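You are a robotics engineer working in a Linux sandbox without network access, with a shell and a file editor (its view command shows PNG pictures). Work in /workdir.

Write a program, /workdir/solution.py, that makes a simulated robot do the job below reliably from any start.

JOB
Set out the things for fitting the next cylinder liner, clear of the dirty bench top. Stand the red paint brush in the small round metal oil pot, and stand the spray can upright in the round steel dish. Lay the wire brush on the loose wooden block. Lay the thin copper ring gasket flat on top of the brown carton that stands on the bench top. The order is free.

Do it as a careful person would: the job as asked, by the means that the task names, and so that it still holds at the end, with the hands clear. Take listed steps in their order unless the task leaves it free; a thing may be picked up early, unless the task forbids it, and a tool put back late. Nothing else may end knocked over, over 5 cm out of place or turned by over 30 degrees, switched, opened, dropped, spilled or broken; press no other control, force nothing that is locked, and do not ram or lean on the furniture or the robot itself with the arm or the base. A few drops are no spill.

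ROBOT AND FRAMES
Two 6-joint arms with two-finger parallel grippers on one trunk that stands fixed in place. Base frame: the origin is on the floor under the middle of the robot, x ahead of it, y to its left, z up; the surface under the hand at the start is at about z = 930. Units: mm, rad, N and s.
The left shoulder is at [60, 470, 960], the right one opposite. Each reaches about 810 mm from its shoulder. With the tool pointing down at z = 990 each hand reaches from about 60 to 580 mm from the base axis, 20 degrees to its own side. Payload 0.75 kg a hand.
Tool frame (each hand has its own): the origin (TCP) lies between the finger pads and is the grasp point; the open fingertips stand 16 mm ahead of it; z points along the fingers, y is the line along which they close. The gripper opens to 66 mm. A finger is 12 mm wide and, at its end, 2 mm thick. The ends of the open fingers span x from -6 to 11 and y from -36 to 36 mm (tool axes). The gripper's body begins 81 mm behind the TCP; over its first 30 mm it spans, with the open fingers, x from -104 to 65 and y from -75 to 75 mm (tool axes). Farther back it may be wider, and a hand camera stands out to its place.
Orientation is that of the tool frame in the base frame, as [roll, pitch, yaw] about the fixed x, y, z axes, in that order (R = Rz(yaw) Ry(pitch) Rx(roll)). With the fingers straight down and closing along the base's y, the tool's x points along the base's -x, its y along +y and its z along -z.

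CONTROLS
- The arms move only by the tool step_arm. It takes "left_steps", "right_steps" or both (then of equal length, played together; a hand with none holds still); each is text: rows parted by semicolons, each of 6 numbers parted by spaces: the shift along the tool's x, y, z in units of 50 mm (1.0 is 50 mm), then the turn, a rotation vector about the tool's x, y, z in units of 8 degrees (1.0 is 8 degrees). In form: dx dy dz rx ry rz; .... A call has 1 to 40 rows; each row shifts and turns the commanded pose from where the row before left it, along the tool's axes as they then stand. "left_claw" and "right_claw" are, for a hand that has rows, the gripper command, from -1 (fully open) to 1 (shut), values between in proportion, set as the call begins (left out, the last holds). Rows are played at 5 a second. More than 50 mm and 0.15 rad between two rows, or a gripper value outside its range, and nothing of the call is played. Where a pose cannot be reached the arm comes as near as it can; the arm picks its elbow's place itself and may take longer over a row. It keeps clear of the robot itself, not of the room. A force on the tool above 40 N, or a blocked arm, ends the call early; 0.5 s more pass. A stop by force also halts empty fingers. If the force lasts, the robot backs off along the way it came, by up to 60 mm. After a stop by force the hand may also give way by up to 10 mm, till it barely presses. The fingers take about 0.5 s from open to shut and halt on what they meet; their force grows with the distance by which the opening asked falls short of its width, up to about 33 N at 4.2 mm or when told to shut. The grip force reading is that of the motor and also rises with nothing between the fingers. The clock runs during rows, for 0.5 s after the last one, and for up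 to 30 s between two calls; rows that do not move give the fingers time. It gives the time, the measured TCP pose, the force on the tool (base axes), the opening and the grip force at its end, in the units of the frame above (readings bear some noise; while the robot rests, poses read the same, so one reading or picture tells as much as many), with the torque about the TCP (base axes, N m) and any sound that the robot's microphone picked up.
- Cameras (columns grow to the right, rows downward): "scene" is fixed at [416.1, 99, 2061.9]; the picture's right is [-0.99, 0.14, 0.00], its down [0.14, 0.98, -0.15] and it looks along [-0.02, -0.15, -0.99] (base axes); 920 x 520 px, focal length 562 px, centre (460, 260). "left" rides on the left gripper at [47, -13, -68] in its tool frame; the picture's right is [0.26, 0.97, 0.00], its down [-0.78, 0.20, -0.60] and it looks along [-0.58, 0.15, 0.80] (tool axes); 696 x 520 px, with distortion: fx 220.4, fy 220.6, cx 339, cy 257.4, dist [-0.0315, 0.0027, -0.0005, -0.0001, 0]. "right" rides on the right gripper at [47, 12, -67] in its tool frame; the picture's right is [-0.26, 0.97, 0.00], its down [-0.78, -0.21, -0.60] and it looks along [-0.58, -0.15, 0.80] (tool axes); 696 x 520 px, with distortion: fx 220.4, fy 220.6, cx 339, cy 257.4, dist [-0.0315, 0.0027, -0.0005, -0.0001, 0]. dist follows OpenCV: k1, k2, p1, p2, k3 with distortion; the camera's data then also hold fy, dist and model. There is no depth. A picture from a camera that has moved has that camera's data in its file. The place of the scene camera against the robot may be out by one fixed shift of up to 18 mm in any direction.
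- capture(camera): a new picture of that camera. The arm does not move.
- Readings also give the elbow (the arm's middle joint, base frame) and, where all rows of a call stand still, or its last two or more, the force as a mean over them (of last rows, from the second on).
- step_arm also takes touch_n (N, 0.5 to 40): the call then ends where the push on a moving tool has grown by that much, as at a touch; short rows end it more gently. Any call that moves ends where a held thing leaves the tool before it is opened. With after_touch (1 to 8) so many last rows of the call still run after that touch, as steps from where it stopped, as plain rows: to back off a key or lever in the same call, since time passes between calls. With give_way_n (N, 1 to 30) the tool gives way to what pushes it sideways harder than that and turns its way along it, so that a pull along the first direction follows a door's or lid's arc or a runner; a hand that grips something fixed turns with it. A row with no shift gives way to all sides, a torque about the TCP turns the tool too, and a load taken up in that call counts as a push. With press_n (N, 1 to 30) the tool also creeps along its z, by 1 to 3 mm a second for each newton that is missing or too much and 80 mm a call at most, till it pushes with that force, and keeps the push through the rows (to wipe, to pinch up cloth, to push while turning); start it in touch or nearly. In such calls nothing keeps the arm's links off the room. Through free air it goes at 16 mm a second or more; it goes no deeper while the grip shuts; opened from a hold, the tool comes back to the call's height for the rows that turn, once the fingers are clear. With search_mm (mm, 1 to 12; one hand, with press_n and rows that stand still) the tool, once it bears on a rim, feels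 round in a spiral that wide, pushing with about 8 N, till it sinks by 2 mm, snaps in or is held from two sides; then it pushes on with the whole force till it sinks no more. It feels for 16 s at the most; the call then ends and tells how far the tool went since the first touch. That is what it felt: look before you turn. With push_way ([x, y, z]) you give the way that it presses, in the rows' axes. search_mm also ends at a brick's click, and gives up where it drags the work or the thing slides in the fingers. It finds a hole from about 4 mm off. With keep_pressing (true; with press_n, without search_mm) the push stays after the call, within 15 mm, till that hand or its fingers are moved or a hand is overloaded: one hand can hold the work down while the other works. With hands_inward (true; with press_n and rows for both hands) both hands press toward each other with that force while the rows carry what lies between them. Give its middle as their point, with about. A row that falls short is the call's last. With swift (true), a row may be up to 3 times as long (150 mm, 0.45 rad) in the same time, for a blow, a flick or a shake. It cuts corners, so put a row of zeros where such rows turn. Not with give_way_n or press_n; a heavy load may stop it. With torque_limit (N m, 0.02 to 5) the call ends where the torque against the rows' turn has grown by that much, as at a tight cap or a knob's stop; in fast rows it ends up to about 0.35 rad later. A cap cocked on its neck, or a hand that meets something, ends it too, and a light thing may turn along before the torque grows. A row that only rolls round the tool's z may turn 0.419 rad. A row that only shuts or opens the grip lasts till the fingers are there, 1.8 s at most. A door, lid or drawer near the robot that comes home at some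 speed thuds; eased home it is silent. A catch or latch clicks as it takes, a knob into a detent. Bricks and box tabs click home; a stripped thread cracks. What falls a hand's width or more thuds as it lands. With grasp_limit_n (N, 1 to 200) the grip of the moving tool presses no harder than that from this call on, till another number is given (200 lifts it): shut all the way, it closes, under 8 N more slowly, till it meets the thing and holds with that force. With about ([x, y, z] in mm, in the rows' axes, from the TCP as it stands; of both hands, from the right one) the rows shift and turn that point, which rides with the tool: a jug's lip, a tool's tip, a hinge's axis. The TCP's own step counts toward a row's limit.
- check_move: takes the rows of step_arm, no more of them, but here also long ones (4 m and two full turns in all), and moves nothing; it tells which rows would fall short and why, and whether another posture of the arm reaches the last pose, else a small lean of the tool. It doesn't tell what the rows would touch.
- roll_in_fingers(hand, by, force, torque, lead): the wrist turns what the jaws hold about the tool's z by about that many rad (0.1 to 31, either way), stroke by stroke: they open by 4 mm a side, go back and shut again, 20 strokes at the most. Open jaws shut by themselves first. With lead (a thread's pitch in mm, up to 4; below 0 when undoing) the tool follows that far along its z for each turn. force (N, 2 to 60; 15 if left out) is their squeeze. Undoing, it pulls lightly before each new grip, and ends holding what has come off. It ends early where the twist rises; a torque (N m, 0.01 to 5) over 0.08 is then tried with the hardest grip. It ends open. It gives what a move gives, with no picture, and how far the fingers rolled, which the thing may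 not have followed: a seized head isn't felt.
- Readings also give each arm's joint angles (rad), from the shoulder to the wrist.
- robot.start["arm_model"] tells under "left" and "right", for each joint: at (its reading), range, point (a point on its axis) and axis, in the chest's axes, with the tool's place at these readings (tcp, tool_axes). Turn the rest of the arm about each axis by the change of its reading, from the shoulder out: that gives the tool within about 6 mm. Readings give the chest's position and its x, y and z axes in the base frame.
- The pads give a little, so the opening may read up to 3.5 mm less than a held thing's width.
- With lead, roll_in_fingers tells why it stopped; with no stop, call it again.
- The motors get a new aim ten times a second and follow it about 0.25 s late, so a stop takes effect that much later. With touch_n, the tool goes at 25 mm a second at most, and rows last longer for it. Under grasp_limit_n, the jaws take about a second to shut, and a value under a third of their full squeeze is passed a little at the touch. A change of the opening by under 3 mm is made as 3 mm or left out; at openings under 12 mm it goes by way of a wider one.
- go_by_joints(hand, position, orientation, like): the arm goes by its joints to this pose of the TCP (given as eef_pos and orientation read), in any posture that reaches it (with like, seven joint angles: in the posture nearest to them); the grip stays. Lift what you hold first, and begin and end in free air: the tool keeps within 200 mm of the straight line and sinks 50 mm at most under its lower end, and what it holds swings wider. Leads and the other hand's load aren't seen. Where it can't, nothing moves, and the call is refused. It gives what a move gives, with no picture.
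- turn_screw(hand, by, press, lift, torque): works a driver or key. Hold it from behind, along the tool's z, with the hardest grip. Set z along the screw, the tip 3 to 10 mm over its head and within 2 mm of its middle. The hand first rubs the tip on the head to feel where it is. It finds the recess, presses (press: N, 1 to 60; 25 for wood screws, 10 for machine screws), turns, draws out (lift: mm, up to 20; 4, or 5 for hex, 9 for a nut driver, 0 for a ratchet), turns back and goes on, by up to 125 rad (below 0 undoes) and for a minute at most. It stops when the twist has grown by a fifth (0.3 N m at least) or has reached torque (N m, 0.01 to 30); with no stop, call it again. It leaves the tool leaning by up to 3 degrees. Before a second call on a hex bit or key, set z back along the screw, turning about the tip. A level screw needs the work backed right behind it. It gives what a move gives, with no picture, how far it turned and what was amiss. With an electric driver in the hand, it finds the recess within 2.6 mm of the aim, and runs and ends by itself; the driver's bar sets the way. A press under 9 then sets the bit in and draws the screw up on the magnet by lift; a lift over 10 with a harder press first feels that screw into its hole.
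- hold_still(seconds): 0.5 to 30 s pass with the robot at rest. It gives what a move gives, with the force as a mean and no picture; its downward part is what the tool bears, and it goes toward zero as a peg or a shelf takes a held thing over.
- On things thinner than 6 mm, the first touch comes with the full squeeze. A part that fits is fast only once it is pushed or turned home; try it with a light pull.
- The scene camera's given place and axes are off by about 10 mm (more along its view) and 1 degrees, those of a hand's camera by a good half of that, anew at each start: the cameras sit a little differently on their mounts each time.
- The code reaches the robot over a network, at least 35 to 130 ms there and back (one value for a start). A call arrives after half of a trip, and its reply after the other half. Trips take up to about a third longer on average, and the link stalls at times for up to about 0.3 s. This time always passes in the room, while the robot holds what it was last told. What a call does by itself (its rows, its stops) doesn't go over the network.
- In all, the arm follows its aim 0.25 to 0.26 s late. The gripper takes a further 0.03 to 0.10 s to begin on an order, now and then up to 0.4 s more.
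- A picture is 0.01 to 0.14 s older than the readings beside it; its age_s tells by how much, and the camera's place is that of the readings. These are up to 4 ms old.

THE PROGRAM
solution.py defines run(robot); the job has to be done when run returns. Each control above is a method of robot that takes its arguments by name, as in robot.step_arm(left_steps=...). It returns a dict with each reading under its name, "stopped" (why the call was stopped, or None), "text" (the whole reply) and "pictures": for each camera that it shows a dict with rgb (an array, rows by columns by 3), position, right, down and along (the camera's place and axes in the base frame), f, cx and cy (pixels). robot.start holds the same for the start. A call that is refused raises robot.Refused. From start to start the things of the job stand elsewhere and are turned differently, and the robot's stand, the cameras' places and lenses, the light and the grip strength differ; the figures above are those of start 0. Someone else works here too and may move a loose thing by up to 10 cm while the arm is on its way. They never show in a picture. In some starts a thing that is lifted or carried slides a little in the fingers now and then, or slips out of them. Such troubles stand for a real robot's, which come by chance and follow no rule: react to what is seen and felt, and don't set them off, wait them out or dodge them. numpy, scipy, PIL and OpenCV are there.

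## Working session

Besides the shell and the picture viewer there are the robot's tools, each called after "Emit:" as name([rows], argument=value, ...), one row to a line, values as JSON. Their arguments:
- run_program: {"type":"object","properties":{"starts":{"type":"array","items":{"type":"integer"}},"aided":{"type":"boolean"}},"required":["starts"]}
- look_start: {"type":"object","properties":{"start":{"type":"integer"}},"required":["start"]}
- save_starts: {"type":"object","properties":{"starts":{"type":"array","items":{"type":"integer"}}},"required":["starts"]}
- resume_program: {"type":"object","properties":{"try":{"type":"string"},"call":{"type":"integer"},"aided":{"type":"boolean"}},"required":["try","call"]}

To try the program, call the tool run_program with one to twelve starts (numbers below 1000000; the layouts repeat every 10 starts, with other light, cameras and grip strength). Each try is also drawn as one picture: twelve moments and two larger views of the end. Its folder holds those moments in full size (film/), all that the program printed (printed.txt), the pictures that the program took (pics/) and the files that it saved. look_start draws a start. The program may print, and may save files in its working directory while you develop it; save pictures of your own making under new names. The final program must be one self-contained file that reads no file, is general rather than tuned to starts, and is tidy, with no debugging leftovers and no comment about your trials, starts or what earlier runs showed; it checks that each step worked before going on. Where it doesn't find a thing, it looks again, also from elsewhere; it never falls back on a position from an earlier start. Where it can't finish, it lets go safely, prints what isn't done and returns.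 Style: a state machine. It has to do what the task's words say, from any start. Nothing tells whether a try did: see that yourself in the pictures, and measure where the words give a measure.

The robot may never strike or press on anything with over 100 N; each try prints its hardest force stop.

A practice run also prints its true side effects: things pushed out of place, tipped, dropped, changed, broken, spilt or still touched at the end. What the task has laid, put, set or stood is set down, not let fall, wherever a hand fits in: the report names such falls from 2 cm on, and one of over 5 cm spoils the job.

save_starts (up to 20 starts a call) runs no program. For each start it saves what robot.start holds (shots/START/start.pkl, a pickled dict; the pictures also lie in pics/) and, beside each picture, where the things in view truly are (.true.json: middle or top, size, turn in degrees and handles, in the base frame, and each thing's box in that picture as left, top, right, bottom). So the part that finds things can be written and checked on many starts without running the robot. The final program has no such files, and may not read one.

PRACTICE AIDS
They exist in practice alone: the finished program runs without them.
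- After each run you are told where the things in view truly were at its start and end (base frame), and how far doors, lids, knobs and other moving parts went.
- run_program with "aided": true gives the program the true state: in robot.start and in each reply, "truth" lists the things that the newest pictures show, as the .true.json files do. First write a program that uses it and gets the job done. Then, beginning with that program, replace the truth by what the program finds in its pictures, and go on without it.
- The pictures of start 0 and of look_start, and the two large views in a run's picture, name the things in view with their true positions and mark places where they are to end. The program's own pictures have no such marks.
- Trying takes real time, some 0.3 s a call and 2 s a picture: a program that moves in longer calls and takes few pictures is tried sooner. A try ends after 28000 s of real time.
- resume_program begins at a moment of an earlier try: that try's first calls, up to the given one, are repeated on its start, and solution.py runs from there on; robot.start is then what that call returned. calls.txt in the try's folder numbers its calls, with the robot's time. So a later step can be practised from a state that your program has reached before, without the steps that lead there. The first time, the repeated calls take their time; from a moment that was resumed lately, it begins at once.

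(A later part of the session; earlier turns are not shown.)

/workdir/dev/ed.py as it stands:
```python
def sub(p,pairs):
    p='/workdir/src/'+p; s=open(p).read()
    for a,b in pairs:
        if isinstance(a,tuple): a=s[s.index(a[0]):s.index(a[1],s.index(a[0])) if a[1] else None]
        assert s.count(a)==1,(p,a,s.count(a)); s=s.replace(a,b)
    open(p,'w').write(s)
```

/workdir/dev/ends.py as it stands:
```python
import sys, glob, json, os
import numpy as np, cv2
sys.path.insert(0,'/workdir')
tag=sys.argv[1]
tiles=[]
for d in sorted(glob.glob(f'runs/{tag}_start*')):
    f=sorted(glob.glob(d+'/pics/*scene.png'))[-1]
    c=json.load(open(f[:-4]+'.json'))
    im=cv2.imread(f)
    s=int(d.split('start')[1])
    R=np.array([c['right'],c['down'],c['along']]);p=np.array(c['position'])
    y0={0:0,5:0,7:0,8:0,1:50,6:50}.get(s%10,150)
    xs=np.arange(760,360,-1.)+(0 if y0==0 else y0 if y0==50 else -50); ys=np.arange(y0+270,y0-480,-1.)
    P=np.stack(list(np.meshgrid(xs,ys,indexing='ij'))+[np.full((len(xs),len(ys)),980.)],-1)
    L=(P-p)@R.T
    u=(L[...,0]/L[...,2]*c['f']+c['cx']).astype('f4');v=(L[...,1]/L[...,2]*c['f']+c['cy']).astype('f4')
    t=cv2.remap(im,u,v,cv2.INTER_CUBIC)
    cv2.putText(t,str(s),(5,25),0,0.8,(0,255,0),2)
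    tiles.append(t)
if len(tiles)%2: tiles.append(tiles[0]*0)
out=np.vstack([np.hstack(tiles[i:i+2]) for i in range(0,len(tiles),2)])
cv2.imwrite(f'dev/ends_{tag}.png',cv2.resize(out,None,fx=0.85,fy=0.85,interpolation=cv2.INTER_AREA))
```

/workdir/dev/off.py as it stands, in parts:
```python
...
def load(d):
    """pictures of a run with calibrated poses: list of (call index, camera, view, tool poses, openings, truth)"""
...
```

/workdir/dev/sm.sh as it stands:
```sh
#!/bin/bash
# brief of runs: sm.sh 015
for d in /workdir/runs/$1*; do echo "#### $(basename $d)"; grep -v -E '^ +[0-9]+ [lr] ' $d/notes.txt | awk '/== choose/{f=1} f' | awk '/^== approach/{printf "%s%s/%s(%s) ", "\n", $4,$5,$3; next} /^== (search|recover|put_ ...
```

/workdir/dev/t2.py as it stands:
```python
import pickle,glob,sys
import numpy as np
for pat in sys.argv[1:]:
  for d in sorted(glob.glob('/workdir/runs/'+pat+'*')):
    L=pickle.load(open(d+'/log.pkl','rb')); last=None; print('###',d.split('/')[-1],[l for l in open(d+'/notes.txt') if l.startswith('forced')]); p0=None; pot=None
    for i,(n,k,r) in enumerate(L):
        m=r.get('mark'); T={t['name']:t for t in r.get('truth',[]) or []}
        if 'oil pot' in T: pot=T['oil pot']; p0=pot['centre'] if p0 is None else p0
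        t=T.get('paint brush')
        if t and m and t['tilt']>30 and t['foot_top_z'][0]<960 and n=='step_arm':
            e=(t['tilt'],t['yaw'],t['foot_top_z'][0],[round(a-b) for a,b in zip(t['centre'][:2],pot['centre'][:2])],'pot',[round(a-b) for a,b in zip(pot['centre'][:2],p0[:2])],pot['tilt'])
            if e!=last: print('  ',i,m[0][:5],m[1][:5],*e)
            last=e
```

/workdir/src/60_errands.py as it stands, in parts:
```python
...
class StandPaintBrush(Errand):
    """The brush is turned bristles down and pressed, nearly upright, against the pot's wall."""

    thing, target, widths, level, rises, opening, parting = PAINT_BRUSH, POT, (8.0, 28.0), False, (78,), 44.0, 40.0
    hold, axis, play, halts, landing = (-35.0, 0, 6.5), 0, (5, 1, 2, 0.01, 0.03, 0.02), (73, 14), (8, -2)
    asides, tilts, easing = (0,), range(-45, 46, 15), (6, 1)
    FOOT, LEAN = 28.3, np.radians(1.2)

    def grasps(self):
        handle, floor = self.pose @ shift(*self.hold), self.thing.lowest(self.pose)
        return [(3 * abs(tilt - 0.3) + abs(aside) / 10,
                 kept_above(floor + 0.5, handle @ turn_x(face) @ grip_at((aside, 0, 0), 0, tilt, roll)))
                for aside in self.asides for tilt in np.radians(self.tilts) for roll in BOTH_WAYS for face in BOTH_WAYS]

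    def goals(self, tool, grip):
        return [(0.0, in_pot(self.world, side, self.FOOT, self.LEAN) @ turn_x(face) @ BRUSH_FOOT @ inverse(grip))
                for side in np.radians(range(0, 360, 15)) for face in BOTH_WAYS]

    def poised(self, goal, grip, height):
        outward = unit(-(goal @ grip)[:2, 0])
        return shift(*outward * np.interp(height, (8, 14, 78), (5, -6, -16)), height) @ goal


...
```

```bash
cd /workdir && cp old/solution_033.py /tmp/keep033.py; python3 dev/t2.py 043 | tr -d ',' | sed 's/\.0//g' | awk '/^###/{if(p)print p; printf "%s\n",$2; p=""; next} $2=="set_d"{p=$0; next} {if(p)print p; p=""; print}' ; dev/sm.sh 043_start159; dev/sm.sh 043_start152; tail -32 runs/043_start159/notes.txt | cut -c1-170 | head -26
```

```text
043_start150
   222 set_d Stand 92 1 934 [-30 0] pot [-1 1] 0
   223 relea Stand 92 0 934 [-30 0] pot [-1 1] 0
   225 relea Stand 93 0 934 [-30 0] pot [-1 1] 0
043_start151
   243 set_d Stand 85 164 934 [32 0] pot [1 0] 0
   244 relea Stand 85 165 934 [32 0] pot [1 0] 0
   245 relea Stand 86 169 934 [31 1] pot [1 0] 0
   246 relea Stand 84 -178 934 [33 2] pot [1 0] 0
043_start152
   204 set_d Stand 93 11 934 [-30 -8] pot [-2 -2] 0
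   205 relea Stand 93 15 934 [-30 -9] pot [-2 -2] 0
   206 relea Stand 93 16 934 [-30 -9] pot [-2 -2] 0
043_start153
   204 set_d Stand 89 -149 934 [25 15] pot [8 6] 0
   205 relea Stand 89 -149 934 [24 15] pot [8 6] 0
   206 relea Stand 90 153 934 [24 14] pot [8 6] 0
   207 relea Stand 91 30 934 [23 14] pot [8 6] 0
   208 relea Stand 90 30 934 [23 14] pot [8 6] 0
043_start154
   204 set_d Stand 93 -30 934 [-26 15] pot [-6 5] 0
   207 relea Stand 94 -29 934 [-27 15] pot [-6 5] 0
043_start155
   221 set_d Stand 92 -17 934 [-29 7] pot [-3 1] 0
   223 relea Stand 92 -14 934 [-29 7] pot [-3 1] 0
043_start156
   228 set_d Stand 89 -120 934 [16 24] pot [5 2] 0
   231 relea Stand 86 -122 934 [18 27] pot [5 2] 0
043_start157
   202 set_d Stand 92 -8 934 [-29 1] pot [-6 0] 0
   203 relea Stand 92 -10 934 [-29 1] pot [-6 0] 0
   204 relea Stand 92 -8 934 [-29 1] pot [-6 0] 0
   205 relea Stand 90 0 934 [-27 1] pot [-6 0] 0
043_start158
   186 set_d Stand 89 -164 934 [28 7] pot [8 2] 0
   188 relea Stand 89 -165 934 [28 7] pot [8 2] 0
   189 relea Stand 91 15 934 [25 7] pot [8 2] 0
   190 relea Stand 90 15 934 [26 7] pot [8 2] 0
043_start159
   177 set_d Stand 90 -178 934 [30 0] pot [5 3] 0
   178 relea Stand 90 171 934 [30 0] pot [5 3] 0
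   179 relea Stand 90 -178 934 [30 0] pot [5 3] 0
   180 relea Stand 115 1 932 [-4 -1] pot [5 3] 0
   181 relea Stand 141 2 931 [-34 -3] pot [5 3] 0
#### 043_start159

StandCan/right(45) 
      find m 0.11 moved 18 spray can [483, -184, 1044] yaw -148 tilt 0  ERR [0, -4, 0] true yaw -106.0 tilt 0 z [944.0, 1143.0]
LayWireBrush/left(72) 
DrawRingOut/left(95) 
LayRing/left(111) 
CentreRing/left(139) 
      find m 0.45 moved 13 copper ring [537, 144, 1001] yaw 0 tilt 0  ERR [1, -4, 0] true yaw -90.0 tilt 0 z [1000.0, 1002.0]
StandPaintBrush/right(155) 
      find m -0.01 moved 0 oil pot [474, -23, 960] yaw 0 tilt 0  ERR [1, -2, 0] true yaw 150.0 tilt 0 z [930.0, 990.0]
      find m 0.21 moved 129 paint brush [436, -25, 1002] yaw -3 tilt 93  ERR [-8, -4, 10] true yaw 2.0 tilt 141 z [931.0, 1054.0]
cpu 104.378732107
#### 043_start152

StandCan/right(45) 
LayWireBrush/left(73) 
LayWireBrush/left(89) 
DrawRingOut/left(116) 
LayRing/left(133) 
CentreRing/left(161) 
StandPaintBrush/right(180) 
      find m 0.20 moved 13 paint brush [542, -51, 1022] yaw 25 tilt 96  ERR [2, -12, 0] true yaw 16.0 tilt 93 z [934.0, 1110.0]
cpu 111.27969937499999
    find m 0.47 moved 0 paint brush [303, -108, 936] yaw -31 tilt 0  ERR [-2, -1, 0] true yaw -31.0 tilt 0 z [930.0, 943.0]
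   162 r 7 t 378.1 [269.7 -88.  946.9] err [-0.2  0.1  0.7] [-0.1  0.3 -0.1] F [0.2, 2.9, 7.6] w 43.9 0.0  
   163 r 3 t 379.3 [270.2 -87.2 946.8] err [0.4 0.9 0.6] [ 0.1 -0.2  0.1] F [0.2, 3.1, 8.1] w 19.0 29.2  
== carry 163 StandPaintBrush right
    find m 0.20 moved 0 oil pot [474, -23, 960] yaw 0 tilt 0  ERR [1, -2, 0] true yaw 150.0 tilt 0 z [930.0, 990.0]
   167 r 56 t 394.8 [ 477.9  -23.  1143.4] err [-0.7 -0.4  4.6] [ 0.6 -0.6  0.5] F [-0.1, 2.5, 6.0] w 19.0 28.7  
    in_hand expected paint brush [488, -23, 1105] yaw 136 tilt 89  ERR [1, -4, 4] true yaw 121.0 tilt 90 z [1013.0, 1190.0]
    in_hand seen     paint brush [489, -22, 1105] yaw 168 tilt 87  ERR [2, -3, 4] true yaw 121.0 tilt 90 z [1013.0, 1190.0]
    find m -0.01 moved 0 oil pot [474, -23, 960] yaw 0 tilt 0  ERR [1, -2, 0] true yaw 150.0 tilt 0 z [930.0, 990.0]
    plan cost 2.4 cpu 4.4
== set_down 171 StandPaintBrush right
   172 r 5 t 398.5 [ 478.8  -22.9 1128.7] err [-0.5 -0.3 -5. ] [-0.2  0.4 -0. ] F [-3.7, -10.0, -1.7] w 19.0 29.0  
   173 r 5 t 400.2 [ 479.5  -23.7 1132.6] err [ 0.1 -1.1 -1.1] [-0.5 -0.  -0.4] F [-3.4, -2.6, 0.9] w 19.0 29.5  
   174 r 10 t 402.8 [ 488.2  -22.1 1074.4] err [-0.4  0.5 -0.4] [-0.3  0.1  0.5] F [0.3, 1.2, 6.0] w 19.0 29.1  
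    in_hand expected paint brush [498, -22, 1036] yaw -164 tilt 88  ERR [2, -3, 3] true yaw -154.0 tilt 89 z [944.0, 1121.0]
    in_hand seen     paint brush [499, -22, 1036] yaw -176 tilt 86  ERR [3, -3, 3] true yaw -154.0 tilt 89 z [944.0, 1121.0]
   177 r 11 t 406.7 [ 499.1  -21.5 1063.7] err [-0.5  1.1  4.9] [ 0.1 -0.8  0.4] F [0.0, 5.8, 7.4] w 18.7 29.0  
== release 177 StandPaintBrush right
   178 r 3 t 407.9 [ 499.2  -21.7 1063.7] err [-0.4  0.9  4.9] [ 0.  -0.8  0.4] F [-7.0, -14.8, 2.5] w 19.2 6.8  
   179 r 3 t 409.2 [ 499.1  -21.4 1062.8] err [-0.5  1.2  4. ] [ 0.1 -0.6  0.5] F [-1.7, 0.2, 5.9] w 19.5 2.8  
   180 r 3 t 411.0 [ 498.9  -21.2 1063.1] err [-0.7  1.4  4.3] [ 0.1 -0.7  0.5] F [-3.6, -7.4, -1.8] w 39.5 0.0  
   181 r 11 t 413.9 [ 431.9  -20.5 1078.4] err [-0.5  1.9 -0. ] [0.6 0.1 0.5] F [9.4, 20.0, -0.5] w 39.5 0.0  
== survey 181 StandPaintBrush right
   182 r 33 t 421.1 [ 158.2 -688.9 1236.9] err [0.2 0.2 1.9] [-0.1  0.3  0.3] F [3.4, -2.5, 7.7] w 39.5 0.2  
    find m 0.06 moved 0 wooden block [544, 291, 950] yaw 174 tilt 0  ERR [2, -3, 0] true yaw -5.0 tilt 0 z [930.0, 970.0]
    find m 0.09 moved 7 oil pot [481, -20, 960] yaw 0 tilt 0  ERR [3, -2, 0] true yaw 150.0 tilt 0 z [930.0, 990.0]
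```

```bash
cd /workdir && python3 - <<'EOF'
import sys; sys.path.insert(0,'dev')
from ed import sub
sub('60_errands.py',[('FOOT, LEAN = 28.3, np.radians(1.2)','FOOT, LEAN = 27.3, np.radians(2.2)')])
EOF
cat src/*.py > solution.py && python3 -c "import solution" && diff solution.py old/solution_033.py; awk 'length>120' solution.py | wc -l; grep -c -i -E "truth|harness|pickle|open\(" solution.py
```

```text
1247d1246
<     easing = ()                     # grip forces, in N, under which it settles before the fingers open
1366,1367c1365,1366
<     asides, tilts, easing = (0,), range(-45, 46, 15), (6, 1)
<     FOOT, LEAN = 27.3, np.radians(2.2)
---
>     asides, tilts = (0,), range(-45, 46, 15)
>     FOOT, LEAN = 27.0, np.radians(2.5)
1574d1572
<     FULL_GRIP = 200                                     # the limit of the grip force that means none
1720c1718
<         arm.follow(self.plan.path, self.FAST, opening=errand.opening, grasp_limit_n=self.FULL_GRIP)
---
>         arm.follow(self.plan.path, self.FAST, opening=errand.opening)
1776,1777d1773
<         for force in self.errand.easing:
<             self.arm.rest(3, grasp_limit_n=force)
0
0
```

Emit:
run_program(starts=[310,311,312,313,314,315,316,317,318,319])

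```text
start 310: the program ran to its end; ended at 419 s after 186 calls; force stops 0; side effects: none; picture: runs/044_start310/film.png
truly, at the start (base frame, mm): paint brush middle [347.0, -174.0, 937.0], turned 7.0 degrees; oil pot middle [565.0, -173.0, 960.0], turned 83.0 degrees; spray can middle [415.0, -399.0, 1029.0], turned 47.0 degrees; steel parts dish middle [559.0, -346.0, 951.0], turned -3.0 degrees; wire brush middle [490.0, 290.0, 950.0], turned 0.0 degrees; wooden block middle [545.0, 171.0, 950.0], turned 161.0 degrees; copper gasket middle [380.0, 0.0, 931.0], turned -90.0 degrees; liner seals box middle [590.0, 0.0, 965.0], turned -90.0 degrees; spray button middle [416.0, -399.0, 1138.0], slid to -0.0 (shut 0.0, open 4.0); spanner drawer middle [421.0, -335.0, 800.0], slid to 0.0 (shut 0.0, open 340.0); head nut middle [550.0, -470.0, 940.0], turned -90.0 degrees
truly, at the end (base frame, mm): paint brush middle [535.0, -155.0, 1022.0], turned -30.0 degrees; oil pot middle [563.0, -171.0, 960.0], turned 83.0 degrees; spray can middle [557.0, -347.0, 1043.0], turned 65.0 degrees; steel parts dish middle [559.0, -346.0, 951.0], turned -3.0 degrees; wire brush middle [531.0, 173.0, 990.0], turned -18.0 degrees; wooden block middle [545.0, 171.0, 950.0], turned 161.0 degrees; copper gasket middle [585.0, 1.0, 1001.0], turned -94.0 degrees; liner seals box middle [590.0, 0.0, 965.0], turned -90.0 degrees; rubber mallet middle [350.0, -750.0, 959.0], turned -90.0 degrees; vice jaw middle [254.0, -990.0, 1000.0], slid to 0.0 (shut 0.0, open 80.0); vice screw bar middle [180.0, -990.0, 976.0], turned to 0.0 degrees (shut 0.0, open 200.0)
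truly, parts that move: spray button slides from 0 (shut) to 4 (open) mm: -0 at the start, -0 to -0 on the way, -0 at the end; spanner drawer slides from 0 (shut) to 340 (open) mm: 0 at the start, 0 to 0 on the way, 0 at the end; vice jaw slides from 0 (shut) to 80 (open) mm: 0 at the start, 0 to 0 on the way, 0 at the end; vice screw bar turns from 0 (shut) to 200 (open) degrees: 0 at the start, 0 to 0 on the way, 0 at the end; gauge plunger slides from 0 (shut) to 10 (open) mm: 2 at the start, 2 to 2 on the way, 2 at the end; reel drum turns from 0 (shut) to 360 (open) degrees: -0 at the start, -0 to -0 on the way, -0 at the end; lamp switch turns from -12 (shut) to 12 (open) degrees: 12 at the start, 12 to 12 on the way, 12 at the end

start 311: the program ran to its end; ended at 435 s after 186 calls; force stops 0; side effects: none; picture: runs/044_start311/film.png
truly, at the start (base frame, mm): paint brush middle [429.0, -106.0, 937.0], turned 161.0 degrees; oil pot middle [619.0, -125.0, 960.0], turned 107.0 degrees; spray can middle [371.0, -293.0, 1029.0], turned -1.0 degrees; steel parts dish middle [617.0, -276.0, 951.0], turned -6.0 degrees; wire brush middle [593.0, 390.0, 950.0], turned 110.0 degrees; wooden block middle [600.0, 170.0, 950.0], turned 0.0 degrees; copper gasket middle [430.0, 50.0, 931.0], turned -90.0 degrees; liner seals box middle [640.0, 50.0, 965.0], turned -90.0 degrees; spray button middle [372.0, -294.0, 1138.0], slid to -0.0 (shut 0.0, open 4.0)
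truly, at the end (base frame, mm): paint brush middle [587.0, -134.0, 1022.0], turned 16.0 degrees; oil pot middle [618.0, -125.0, 960.0], turned 108.0 degrees; spray can middle [616.0, -277.0, 1043.0], turned 25.0 degrees; steel parts dish middle [617.0, -276.0, 951.0], turned -6.0 degrees; wire brush middle [614.0, 174.0, 990.0], turned -179.0 degrees; wooden block middle [600.0, 170.0, 950.0], turned 0.0 degrees; copper gasket middle [634.0, 54.0, 1001.0], turned -92.0 degrees; liner seals box middle [640.0, 50.0, 965.0], turned -90.0 degrees; vice screw bar middle [230.0, -940.0, 976.0], turned to 0.0 degrees (shut 0.0, open 200.0); vice jaw middle [304.0, -940.0, 1000.0], slid to 0.0 (shut 0.0, open 80.0); rubber mallet middle [400.0, -700.0, 959.0], turned -90.0 degrees
truly, parts that move: spray button slides from 0 (shut) to 4 (open) mm: -0 at the start, -0 to -0 on the way, -0 at the end; vice jaw slides from 0 (shut) to 80 (open) mm: 0 at the start, 0 to 0 on the way, 0 at the end; vice screw bar turns from 0 (shut) to 200 (open) degrees: 0 at the start, 0 to 0 on the way, 0 at the end; spanner drawer slides from 0 (shut) to 340 (open) mm: 0 at the start, 0 to 0 on the way, 0 at the end; reel drum turns from 0 (shut) to 360 (open) degrees: -0 at the start, -0 to -0 on the way, -0 at the end

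start 312: the program ran to its end; ended at 435 s after 194 calls; force stops 0; side effects: none; picture: runs/044_start312/film.png
truly, at the start (base frame, mm): paint brush middle [325.0, -168.0, 937.0], turned 104.0 degrees; oil pot middle [572.0, -28.0, 960.0], turned 106.0 degrees; spray can middle [259.0, -303.0, 1029.0], turned -1.0 degrees; steel parts dish middle [505.0, -191.0, 951.0], turned -81.0 degrees; wire brush middle [453.0, 528.0, 950.0], turned -6.0 degrees; wooden block middle [539.0, 297.0, 950.0], turned 177.0 degrees; copper gasket middle [330.0, 150.0, 931.0], turned -90.0 degrees; liner seals box middle [540.0, 150.0, 965.0], turned -90.0 degrees; spray button middle [260.0, -304.0, 1138.0], slid to -0.0 (shut 0.0, open 4.0); rubber mallet middle [300.0, -600.0, 959.0], turned -90.0 degrees; head nut middle [506.0, -464.0, 940.0], turned -39.0 degrees; head nut middle [500.0, -416.0, 940.0], turned -56.0 degrees; head nut middle [506.0, -368.0, 940.0], turned -73.0 degrees; exhaust valve middle [575.0, -420.0, 1024.0], turned -90.0 degrees; head nut middle [500.0, -320.0, 940.0], turned -90.0 degrees; inlet valve middle [575.0, -330.0, 1024.0], turned -90.0 degrees
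truly, at the end (base frame, mm): paint brush middle [539.0, -29.0, 1022.0], turned 2.0 degrees; oil pot middle [570.0, -28.0, 960.0], turned 106.0 degrees; spray can middle [503.0, -190.0, 1043.0], turned 7.0 degrees; steel parts dish middle [505.0, -191.0, 951.0], turned -81.0 degrees; wire brush middle [521.0, 297.0, 990.0], turned -3.0 degrees; wooden block middle [539.0, 297.0, 950.0], turned 177.0 degrees; copper gasket middle [536.0, 147.0, 1001.0], turned -93.0 degrees; liner seals box middle [540.0, 150.0, 965.0], turned -90.0 degrees; vice jaw middle [205.0, -840.0, 1000.0], slid to 0.0 (shut 0.0, open 80.0); vice screw bar middle [130.0, -840.0, 976.0], turned to 0.0 degrees (shut 0.0, open 200.0); rubber mallet middle [300.0, -600.0, 959.0], turned -90.0 degrees
truly, parts that move: spray button slides from 0 (shut) to 4 (open) mm: -0 at the start, -0 to -0 on the way, -0 at the end; vice jaw slides from 0 (shut) to 80 (open) mm: 0 at the start, 0 to 0 on the way, 0 at the end; vice screw bar turns from 0 (shut) to 200 (open) degrees: 0 at the start, 0 to 0 on the way, 0 at the end; gauge plunger slides from 0 (shut) to 10 (open) mm: 2 at the start, 2 to 2 on the way, 2 at the end; spanner drawer slides from 0 (shut) to 340 (open) mm: 0 at the start, 0 to 0 on the way, 0 at the end; pump lever turns from 0 (shut) to 28 (open) degrees: -0 at the start, -0 to -0 on the way, -0 at the end; reel drum turns from 0 (shut) to 360 (open) degrees: -0 at the start, -0 to -0 on the way, -0 at the end

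start 313: the program ran to its end; ended at 470 s after 204 calls; force stops 0; side effects: none; picture: runs/044_start313/film.png
truly, at the start (base frame, mm): paint brush middle [290.0, -91.0, 937.0], turned 107.0 degrees; oil pot middle [476.0, -23.0, 960.0], turned -61.0 degrees; spray can middle [351.0, -263.0, 1029.0], turned 143.0 degrees; steel parts dish middle [564.0, -197.0, 951.0], turned 2.0 degrees; wire brush middle [446.0, 498.0, 950.0], turned -34.0 degrees; wooden block middle [508.0, 351.0, 950.0], turned -7.0 degrees; copper gasket middle [309.0, 154.0, 931.0], turned 10.0 degrees; liner seals box middle [540.0, 150.0, 965.0], turned -90.0 degrees; spray button middle [351.0, -262.0, 1138.0], slid to -0.0 (shut 0.0, open 4.0); rubber mallet middle [300.0, -600.0, 959.0], turned -90.0 degrees; head nut middle [506.0, -464.0, 940.0], turned -39.0 degrees; head nut middle [500.0, -416.0, 940.0], turned -56.0 degrees; head nut middle [506.0, -368.0, 940.0], turned -73.0 degrees; exhaust valve middle [575.0, -420.0, 1024.0], turned -90.0 degrees; head nut middle [500.0, -320.0, 940.0], turned -90.0 degrees; inlet valve middle [575.0, -330.0, 1024.0], turned -90.0 degrees
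truly, at the end (base frame, mm): paint brush middle [508.0, -3.0, 1022.0], turned -149.0 degrees; oil pot middle [482.0, -19.0, 960.0], turned -62.0 degrees; spray can middle [560.0, -195.0, 1043.0], turned 160.0 degrees; steel parts dish middle [564.0, -197.0, 951.0], turned 2.0 degrees; wire brush middle [497.0, 352.0, 990.0], turned -7.0 degrees; wooden block middle [508.0, 351.0, 950.0], turned -7.0 degrees; copper gasket middle [537.0, 151.0, 1001.0], turned 13.0 degrees; liner seals box middle [540.0, 150.0, 965.0], turned -90.0 degrees; vice jaw middle [205.0, -840.0, 1000.0], slid to 0.0 (shut 0.0, open 80.0); vice screw bar middle [130.0, -840.0, 976.0], turned to 0.0 degrees (shut 0.0, open 200.0); rubber mallet middle [300.0, -600.0, 959.0], turned -90.0 degrees
truly, parts that move: spray button slides from 0 (shut) to 4 (open) mm: -0 at the start, -0 to -0 on the way, -0 at the end; vice jaw slides from 0 (shut) to 80 (open) mm: 0 at the start, 0 to 0 on the way, 0 at the end; vice screw bar turns from 0 (shut) to 200 (open) degrees: 0 at the start, 0 to 0 on the way, 0 at the end; gauge plunger slides from 0 (shut) to 10 (open) mm: 2 at the start, 2 to 2 on the way, 2 at the end; spanner drawer slides from 0 (shut) to 340 (open) mm: 0 at the start, 0 to 0 on the way, 0 at the end; reel drum turns from 0 (shut) to 360 (open) degrees: -0 at the start, -0 to -0 on the way, -0 at the end
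Setback in CARRY: stopped in row 7 (right hand): the held thing left the tool; the commanded pose is now the measured one

start 314: the program ran to its end; ended at 458 s after 202 calls; force stops 0; side effects: none; picture: runs/044_start314/film.png
truly, at the start (base frame, mm): paint brush middle [340.0, -78.0, 937.0], turned -112.0 degrees; oil pot middle [536.0, -24.0, 960.0], turned -42.0 degrees; spray can middle [353.0, -342.0, 1029.0], turned -146.0 degrees; steel parts dish middle [501.0, -193.0, 951.0], turned -95.0 degrees; wire brush middle [488.0, 468.0, 950.0], turned -119.0 degrees; wooden block middle [500.0, 270.0, 950.0], turned 0.0 degrees; copper gasket middle [330.0, 150.0, 931.0], turned -90.0 degrees; liner seals box middle [540.0, 150.0, 965.0], turned -90.0 degrees; spray button middle [352.0, -342.0, 1138.0], slid to -0.0 (shut 0.0, open 4.0); head nut middle [506.0, -464.0, 940.0], turned -39.0 degrees; head nut middle [500.0, -416.0, 940.0], turned -56.0 degrees; rubber mallet middle [300.0, -600.0, 959.0], turned -90.0 degrees; head nut middle [506.0, -368.0, 940.0], turned -73.0 degrees; exhaust valve middle [575.0, -420.0, 1024.0], turned -90.0 degrees; head nut middle [500.0, -320.0, 940.0], turned -90.0 degrees; inlet valve middle [575.0, -330.0, 1024.0], turned -90.0 degrees
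truly, at the end (base frame, mm): paint brush middle [503.0, -4.0, 1022.0], turned -30.0 degrees; oil pot middle [526.0, -18.0, 960.0], turned -42.0 degrees; spray can middle [503.0, -191.0, 1043.0], turned -110.0 degrees; steel parts dish middle [501.0, -193.0, 951.0], turned -95.0 degrees; wire brush middle [515.0, 275.0, 990.0], turned 180.0 degrees; wooden block middle [500.0, 270.0, 950.0], turned 0.0 degrees; copper gasket middle [537.0, 141.0, 1001.0], turned -71.0 degrees; liner seals box middle [541.0, 150.0, 965.0], turned -90.0 degrees; vice jaw middle [205.0, -840.0, 1000.0], slid to 0.0 (shut 0.0, open 80.0); vice screw bar middle [130.0, -840.0, 976.0], turned to 0.0 degrees (shut 0.0, open 200.0); rubber mallet middle [300.0, -600.0, 959.0], turned -90.0 degrees
truly, parts that move: spray button slides from 0 (shut) to 4 (open) mm: -0 at the start, -0 to -0 on the way, -0 at the end; vice jaw slides from 0 (shut) to 80 (open) mm: 0 at the start, 0 to 0 on the way, 0 at the end; vice screw bar turns from 0 (shut) to 200 (open) degrees: 0 at the start, 0 to 0 on the way, 0 at the end; gauge plunger slides from 0 (shut) to 10 (open) mm: 2 at the start, 2 to 2 on the way, 2 at the end; spanner drawer slides from 0 (shut) to 340 (open) mm: 0 at the start, 0 to 0 on the way, 0 at the end; reel drum turns from 0 (shut) to 360 (open) degrees: -0 at the start, -0 to -0 on the way, -0 at the end

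start 315: the program ran to its end; ended at 486 s after 217 calls; force stops 0; side effects: none; picture: runs/044_start315/film.png
truly, at the start (base frame, mm): paint brush middle [387.0, -183.0, 937.0], turned -9.0 degrees; oil pot middle [609.0, -184.0, 960.0], turned -157.0 degrees; spray can middle [364.0, -288.0, 1029.0], turned -92.0 degrees; steel parts dish middle [568.0, -340.0, 951.0], turned -169.0 degrees; wire brush middle [543.0, 352.0, 950.0], turned -55.0 degrees; wooden block middle [573.0, 165.0, 950.0], turned -180.0 degrees; copper gasket middle [380.0, 0.0, 931.0], turned -90.0 degrees; liner seals box middle [590.0, 0.0, 965.0], turned -90.0 degrees; spray button middle [363.0, -289.0, 1138.0], slid to -0.0 (shut 0.0, open 4.0)
truly, at the end (base frame, mm): paint brush middle [646.0, -183.0, 1022.0], turned -179.0 degrees; oil pot middle [615.0, -183.0, 960.0], turned -156.0 degrees; spray can middle [567.0, -339.0, 1043.0], turned -99.0 degrees; steel parts dish middle [568.0, -340.0, 951.0], turned -169.0 degrees; wire brush middle [562.0, 172.0, 990.0], turned 1.0 degrees; wooden block middle [573.0, 165.0, 950.0], turned -180.0 degrees; copper gasket middle [584.0, -3.0, 1001.0], turned -88.0 degrees; liner seals box middle [590.0, 0.0, 965.0], turned -90.0 degrees; rubber mallet middle [350.0, -750.0, 959.0], turned -90.0 degrees; vice jaw middle [254.0, -990.0, 1000.0], slid to 0.0 (shut 0.0, open 80.0); vice screw bar middle [180.0, -990.0, 976.0], turned to 0.0 degrees (shut 0.0, open 200.0)
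truly, parts that move: spray button slides from 0 (shut) to 4 (open) mm: -0 at the start, -0 to -0 on the way, -0 at the end; vice jaw slides from 0 (shut) to 80 (open) mm: 0 at the start, 0 to 0 on the way, 0 at the end; vice screw bar turns from 0 (shut) to 200 (open) degrees: 0 at the start, 0 to 0 on the way, 0 at the end; gauge plunger slides from 0 (shut) to 10 (open) mm: 2 at the start, 2 to 2 on the way, 2 at the end; spanner drawer slides from 0 (shut) to 340 (open) mm: 0 at the start, 0 to 0 on the way, 0 at the end; lamp switch turns from -12 (shut) to 12 (open) degrees: 12 at the start, 12 to 12 on the way, 12 at the end; reel drum turns from 0 (shut) to 360 (open) degrees: -0 at the start, -0 to -0 on the way, -0 at the end
Setback in CARRY: stopped in row 7 (right hand): the held thing left the tool; the commanded pose is now the measured one

start 316: the program ran to its end; ended at 484 s after 220 calls; force stops 0; side effects: none; picture: runs/044_start316/film.png
truly, at the start (base frame, mm): paint brush middle [398.0, -163.0, 937.0], turned 32.0 degrees; oil pot middle [578.0, -113.0, 960.0], turned 108.0 degrees; spray can middle [439.0, -387.0, 1029.0], turned 178.0 degrees; steel parts dish middle [652.0, -297.0, 951.0], turned 165.0 degrees; wire brush middle [579.0, 416.0, 950.0], turned -77.0 degrees; wooden block middle [584.0, 203.0, 950.0], turned 178.0 degrees; copper gasket middle [399.0, 12.0, 931.0], turned 0.0 degrees; liner seals box middle [640.0, 50.0, 965.0], turned -90.0 degrees; spray button middle [438.0, -387.0, 1138.0], slid to -0.0 (shut 0.0, open 4.0)
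truly, at the end (base frame, mm): paint brush middle [565.0, -147.0, 1022.0], turned 62.0 degrees; oil pot middle [578.0, -120.0, 960.0], turned 106.0 degrees; spray can middle [653.0, -297.0, 1044.0], turned -149.0 degrees; steel parts dish middle [652.0, -297.0, 951.0], turned 165.0 degrees; wire brush middle [602.0, 201.0, 990.0], turned 178.0 degrees; wooden block middle [584.0, 203.0, 950.0], turned 178.0 degrees; copper gasket middle [639.0, 50.0, 1001.0], turned -2.0 degrees; liner seals box middle [640.0, 50.0, 965.0], turned -90.0 degrees; vice screw bar middle [230.0, -940.0, 976.0], turned to 0.0 degrees (shut 0.0, open 200.0); vice jaw middle [304.0, -940.0, 1000.0], slid to 0.0 (shut 0.0, open 80.0); rubber mallet middle [400.0, -700.0, 959.0], turned -90.0 degrees
truly, parts that move: spray button slides from 0 (shut) to 4 (open) mm: -0 at the start, -0 to -0 on the way, -0 at the end; vice jaw slides from 0 (shut) to 80 (open) mm: 0 at the start, 0 to 0 on the way, 0 at the end; vice screw bar turns from 0 (shut) to 200 (open) degrees: 0 at the start, 0 to 0 on the way, 0 at the end; spanner drawer slides from 0 (shut) to 340 (open) mm: 0 at the start, 0 to 0 on the way, 0 at the end; reel drum turns from 0 (shut) to 360 (open) degrees: -0 at the start, -0 to -0 on the way, -0 at the end

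start 317: the program ran to its end; ended at 427 s after 192 calls; force stops 0; side effects: none; picture: runs/044_start317/film.png
truly, at the start (base frame, mm): paint brush middle [330.0, -282.0, 937.0], turned -99.0 degrees; oil pot middle [690.0, -158.0, 960.0], turned -8.0 degrees; spray can middle [409.0, -451.0, 1029.0], turned -5.0 degrees; steel parts dish middle [591.0, -353.0, 951.0], turned -97.0 degrees; wire brush middle [499.0, 268.0, 950.0], turned 14.0 degrees; wooden block middle [550.0, 120.0, 950.0], turned 0.0 degrees; copper gasket middle [380.0, 0.0, 931.0], turned -90.0 degrees; liner seals box middle [590.0, 0.0, 965.0], turned -90.0 degrees; spray button middle [410.0, -452.0, 1138.0], slid to -0.0 (shut 0.0, open 4.0); spanner drawer middle [421.0, -335.0, 800.0], slid to 0.0 (shut 0.0, open 340.0); head nut middle [550.0, -470.0, 940.0], turned -90.0 degrees
truly, at the end (base frame, mm): paint brush middle [650.0, -155.0, 1022.0], turned -1.0 degrees; oil pot middle [685.0, -157.0, 960.0], turned -6.0 degrees; spray can middle [589.0, -352.0, 1043.0], turned 40.0 degrees; steel parts dish middle [591.0, -353.0, 951.0], turned -97.0 degrees; wire brush middle [536.0, 128.0, 990.0], turned 0.0 degrees; wooden block middle [550.0, 120.0, 950.0], turned 0.0 degrees; copper gasket middle [583.0, -2.0, 1001.0], turned -96.0 degrees; liner seals box middle [590.0, 0.0, 965.0], turned -90.0 degrees; rubber mallet middle [350.0, -750.0, 959.0], turned -90.0 degrees; vice jaw middle [254.0, -990.0, 1000.0], slid to 0.0 (shut 0.0, open 80.0); vice screw bar middle [180.0, -990.0, 976.0], turned to 0.0 degrees (shut 0.0, open 200.0)
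truly, parts that move: spray button slides from 0 (shut) to 4 (open) mm: -0 at the start, -0 to -0 on the way, -0 at the end; spanner drawer slides from 0 (shut) to 340 (open) mm: 0 at the start, 0 to 0 on the way, 0 at the end; vice jaw slides from 0 (shut) to 80 (open) mm: 0 at the start, 0 to 0 on the way, 0 at the end; vice screw bar turns from 0 (shut) to 200 (open) degrees: 0 at the start, 0 to 0 on the way, 0 at the end; lamp switch turns from -12 (shut) to 12 (open) degrees: 12 at the start, 12 to 12 on the way, 12 at the end; gauge plunger slides from 0 (shut) to 10 (open) mm: 2 at the start, 2 to 2 on the way, 2 at the end

start 318: the program ran to its end; ended at 429 s after 192 calls; force stops 0; side effects: none; picture: runs/044_start318/film.png
truly, at the start (base frame, mm): paint brush middle [406.0, -269.0, 937.0], turned -87.0 degrees; oil pot middle [578.0, -180.0, 960.0], turned 32.0 degrees; spray can middle [346.0, -494.0, 1029.0], turned -119.0 degrees; steel parts dish middle [587.0, -349.0, 951.0], turned -17.0 degrees; wire brush middle [518.0, 402.0, 950.0], turned -67.0 degrees; wooden block middle [561.0, 172.0, 950.0], turned 179.0 degrees; copper gasket middle [380.0, 0.0, 931.0], turned -90.0 degrees; liner seals box middle [590.0, 0.0, 965.0], turned -90.0 degrees; spray button middle [345.0, -494.0, 1138.0], slid to -0.0 (shut 0.0, open 4.0); spanner drawer middle [422.0, -335.0, 800.0], slid to 0.0 (shut 0.0, open 340.0); head nut middle [550.0, -470.0, 940.0], turned -90.0 degrees
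truly, at the end (base frame, mm): paint brush middle [614.0, -168.0, 1022.0], turned -166.0 degrees; oil pot middle [584.0, -175.0, 960.0], turned 31.0 degrees; spray can middle [586.0, -348.0, 1043.0], turned -77.0 degrees; steel parts dish middle [587.0, -349.0, 951.0], turned -17.0 degrees; wire brush middle [543.0, 171.0, 990.0], turned 0.0 degrees; wooden block middle [561.0, 172.0, 950.0], turned 179.0 degrees; copper gasket middle [584.0, 1.0, 1001.0], turned -87.0 degrees; liner seals box middle [590.0, 0.0, 965.0], turned -90.0 degrees; rubber mallet middle [350.0, -750.0, 959.0], turned -90.0 degrees; vice jaw middle [255.0, -990.0, 1000.0], slid to 0.0 (shut 0.0, open 80.0); vice screw bar middle [180.0, -990.0, 976.0], turned to 0.0 degrees (shut 0.0, open 200.0)
truly, parts that move: spray button slides from 0 (shut) to 4 (open) mm: -0 at the start, -0 to -0 on the way, -0 at the end; spanner drawer slides from 0 (shut) to 340 (open) mm: 0 at the start, 0 to 0 on the way, 0 at the end; lamp switch turns from -12 (shut) to 12 (open) degrees: 12 at the start, 12 to 12 on the way, 12 at the end; vice jaw slides from 0 (shut) to 80 (open) mm: 0 at the start, 0 to 0 on the way, 0 at the end; vice screw bar turns from 0 (shut) to 200 (open) degrees: 0 at the start, 0 to 0 on the way, 0 at the end; gauge plunger slides from 0 (shut) to 10 (open) mm: 2 at the start, 2 to 2 on the way, 2 at the end; reel drum turns from 0 (shut) to 360 (open) degrees: -0 at the start, -0 to -0 on the way, -0 at the end

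start 319: the program ran to its end; ended at 436 s after 195 calls; force stops 0; side effects: none; picture: runs/044_start319/film.png
truly, at the start (base frame, mm): paint brush middle [305.0, -107.0, 937.0], turned -31.0 degrees; oil pot middle [473.0, -21.0, 960.0], turned 150.0 degrees; spray can middle [403.0, -355.0, 1029.0], turned -138.0 degrees; steel parts dish middle [502.0, -174.0, 951.0], turned 5.0 degrees; wire brush middle [461.0, 443.0, 950.0], turned -24.0 degrees; wooden block middle [542.0, 294.0, 950.0], turned -5.0 degrees; copper gasket middle [330.0, 150.0, 931.0], turned -90.0 degrees; liner seals box middle [540.0, 150.0, 965.0], turned -90.0 degrees; spray button middle [402.0, -355.0, 1138.0], slid to -0.0 (shut 0.0, open 4.0); head nut middle [500.0, -320.0, 940.0], turned -90.0 degrees; spanner drawer middle [372.0, -185.0, 800.0], slid to 0.0 (shut 0.0, open 340.0); head nut middle [506.0, -368.0, 940.0], turned -73.0 degrees; inlet valve middle [575.0, -330.0, 1024.0], turned -90.0 degrees; head nut middle [500.0, -416.0, 940.0], turned -56.0 degrees
truly, at the end (base frame, mm): paint brush middle [440.0, -24.0, 992.0], turned 2.0 degrees; oil pot middle [474.0, -22.0, 960.0], turned 150.0 degrees; spray can middle [487.0, -157.0, 1043.0], turned 176.0 degrees; steel parts dish middle [502.0, -174.0, 951.0], turned 5.0 degrees; wire brush middle [518.0, 296.0, 990.0], turned -5.0 degrees; wooden block middle [542.0, 294.0, 950.0], turned -5.0 degrees; copper gasket middle [536.0, 150.0, 1001.0], turned -90.0 degrees; liner seals box middle [540.0, 150.0, 965.0], turned -90.0 degrees; vice jaw middle [204.0, -840.0, 1000.0], slid to 0.0 (shut 0.0, open 80.0); vice screw bar middle [130.0, -840.0, 976.0], turned to 0.0 degrees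 (shut 0.0, open 200.0); rubber mallet middle [300.0, -600.0, 959.0], turned -90.0 degrees
truly, parts that move: spray button slides from 0 (shut) to 4 (open) mm: -0 at the start, -0 to 0.4 on the way, -0 at the end; spanner drawer slides from 0 (shut) to 340 (open) mm: 0 at the start, 0 to 0 on the way, 0 at the end; vice jaw slides from 0 (shut) to 80 (open) mm: 0 at the start, 0 to 0 on the way, 0 at the end; vice screw bar turns from 0 (shut) to 200 (open) degrees: 0 at the start, 0 to 0 on the way, 0 at the end; gauge plunger slides from 0 (shut) to 10 (open) mm: 2 at the start, 2 to 2 on the way, 2 at the end; reel drum turns from 0 (shut) to 360 (open) degrees: -0 at the start, -0 to -0 on the way, -0 at the end
```

```bash
cd /workdir && python3 dev/ends.py 044; cat > dev/t3.py <<'EOF'
import pickle,glob,sys
import numpy as np
for pat in sys.argv[1:]:
  for d in sorted(glob.glob('/workdir/runs/'+pat+'*')):
    try: L=pickle.load(open(d+'/log.pkl','rb'))
    except Exception: continue
    last=None; out=[]; dish=None
    for i,(n,k,r) in enumerate(L):
        m=r.get('mark'); T={t['name']:t for t in r.get('truth',[]) or []}
        dish=T.get('steel parts dish',dish); t=T.get('spray can')
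        if t and m and dish and np.hypot(*(np.array(t['centre'][:2])-dish['centre'][:2]))<45 and t['foot_top_z'][0]<950:
            e=(t['tilt'],t['yaw'],t['foot_top_z'][0],[round(a-b) for a,b in zip(t['centre'][:2],dish['centre'][:2])])
            if last is None or abs(e[0]-last[0])>1 or np.abs(np.array(e[3])-last[3]).max()>2: out.append(f'{i}:{m[0][:4]}/{m[1][:6]} t{e[0]} y{e[1]:.0f} z{e[2]:.0f} {e[3]}'); last=e
    print(d.split('/')[-1],' | '.join(out))
EOF
python3 dev/t3.py 043 036 032
```

```text
043_start150 68:set_/StandC t1 y62 z944 [-2, 1]
043_start151 65:set_/StandC t1 y24 z949 [-1, 0]
043_start152 69:set_/StandC t0 y24 z944 [0, -1]
043_start153 74:set_/StandC t1 y168 z944 [-8, 3]
043_start154 68:set_/StandC t1 y-121 z946 [-6, 0]
043_start155 70:set_/StandC t2 y-103 z947 [-3, 7] | 73:set_/StandC t3 y-103 z943 [-2, 4] | 74:rele/StandC t0 y-103 z944 [-4, 9]
043_start156 69:set_/StandC t1 y-140 z944 [-5, 8]
043_start157 67:set_/StandC t0 y29 z944 [0, 2]
043_start158 64:set_/StandC t1 y-70 z947 [0, 1]
043_start159 63:set_/StandC t5 y-105 z945 [-11, -5] | 64:set_/StandC t5 y-105 z943 [-11, -2] | 68:rele/StandC t1 y-105 z944 [-17, -5]
036_start140 65:set_/StandC t1 y68 z944 [0, 1]
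036_start141 66:set_/StandC t0 y25 z944 [0, 1]
036_start142 68:set_/StandC t1 y6 z944 [-1, -2]
036_start143 66:set_/StandC t2 y176 z946 [-6, -3] | 67:rele/StandC t0 y177 z944 [-4, -4]
036_start144 66:set_/StandC t1 y-118 z944 [-1, 2]
036_start145 62:set_/StandC t1 y-99 z948 [-1, 3] | 63:set_/StandC t1 y-100 z945 [-2, 0] | 67:set_/StandC t0 y-100 z944 [1, 1]
036_start146 70:set_/StandC t0 y-139 z949 [1, 2] | 71:set_/StandC t1 y-139 z944 [-3, 5]
036_start147 63:set_/StandC t2 y24 z947 [0, 2] | 67:rele/StandC t0 y24 z944 [-1, 6]
036_start148 66:set_/StandC t1 y-75 z947 [0, 2]
036_start149 62:set_/StandC t2 y-106 z949 [-3, 1] | 69:rele/StandC t0 y-105 z944 [-6, 0]
032_start101 67:set_/StandC t1 y19 z944 [-2, 0]
032_start102 75:set_/StandC t1 y10 z944 [-1, -1]
032_start103 69:set_/StandC t0 y-180 z944 [-2, 4]
032_start114 67:set_/StandC t0 y-96 z944 [0, 2]
032_start116 66:set_/StandC t0 y-133 z945 [0, 4]
032_start119 70:set_/StandC t3 y-109 z946 [-1, 1] | 74:set_/StandC t1 y-108 z944 [2, 0]
032_start127 64:set_/StandC t2 y41 z947 [-6, 7] | 68:rele/StandC t0 y41 z944 [-9, 10]
032_start128 64:set_/StandC t1 y-80 z947 [-3, 2]
032_start130 64:set_/StandC t0 y56 z947 [-3, 2]
032_start135 67:set_/StandC t2 y-94 z943 [0, 4] | 68:rele/StandC t1 y-94 z944 [-1, 9]
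```

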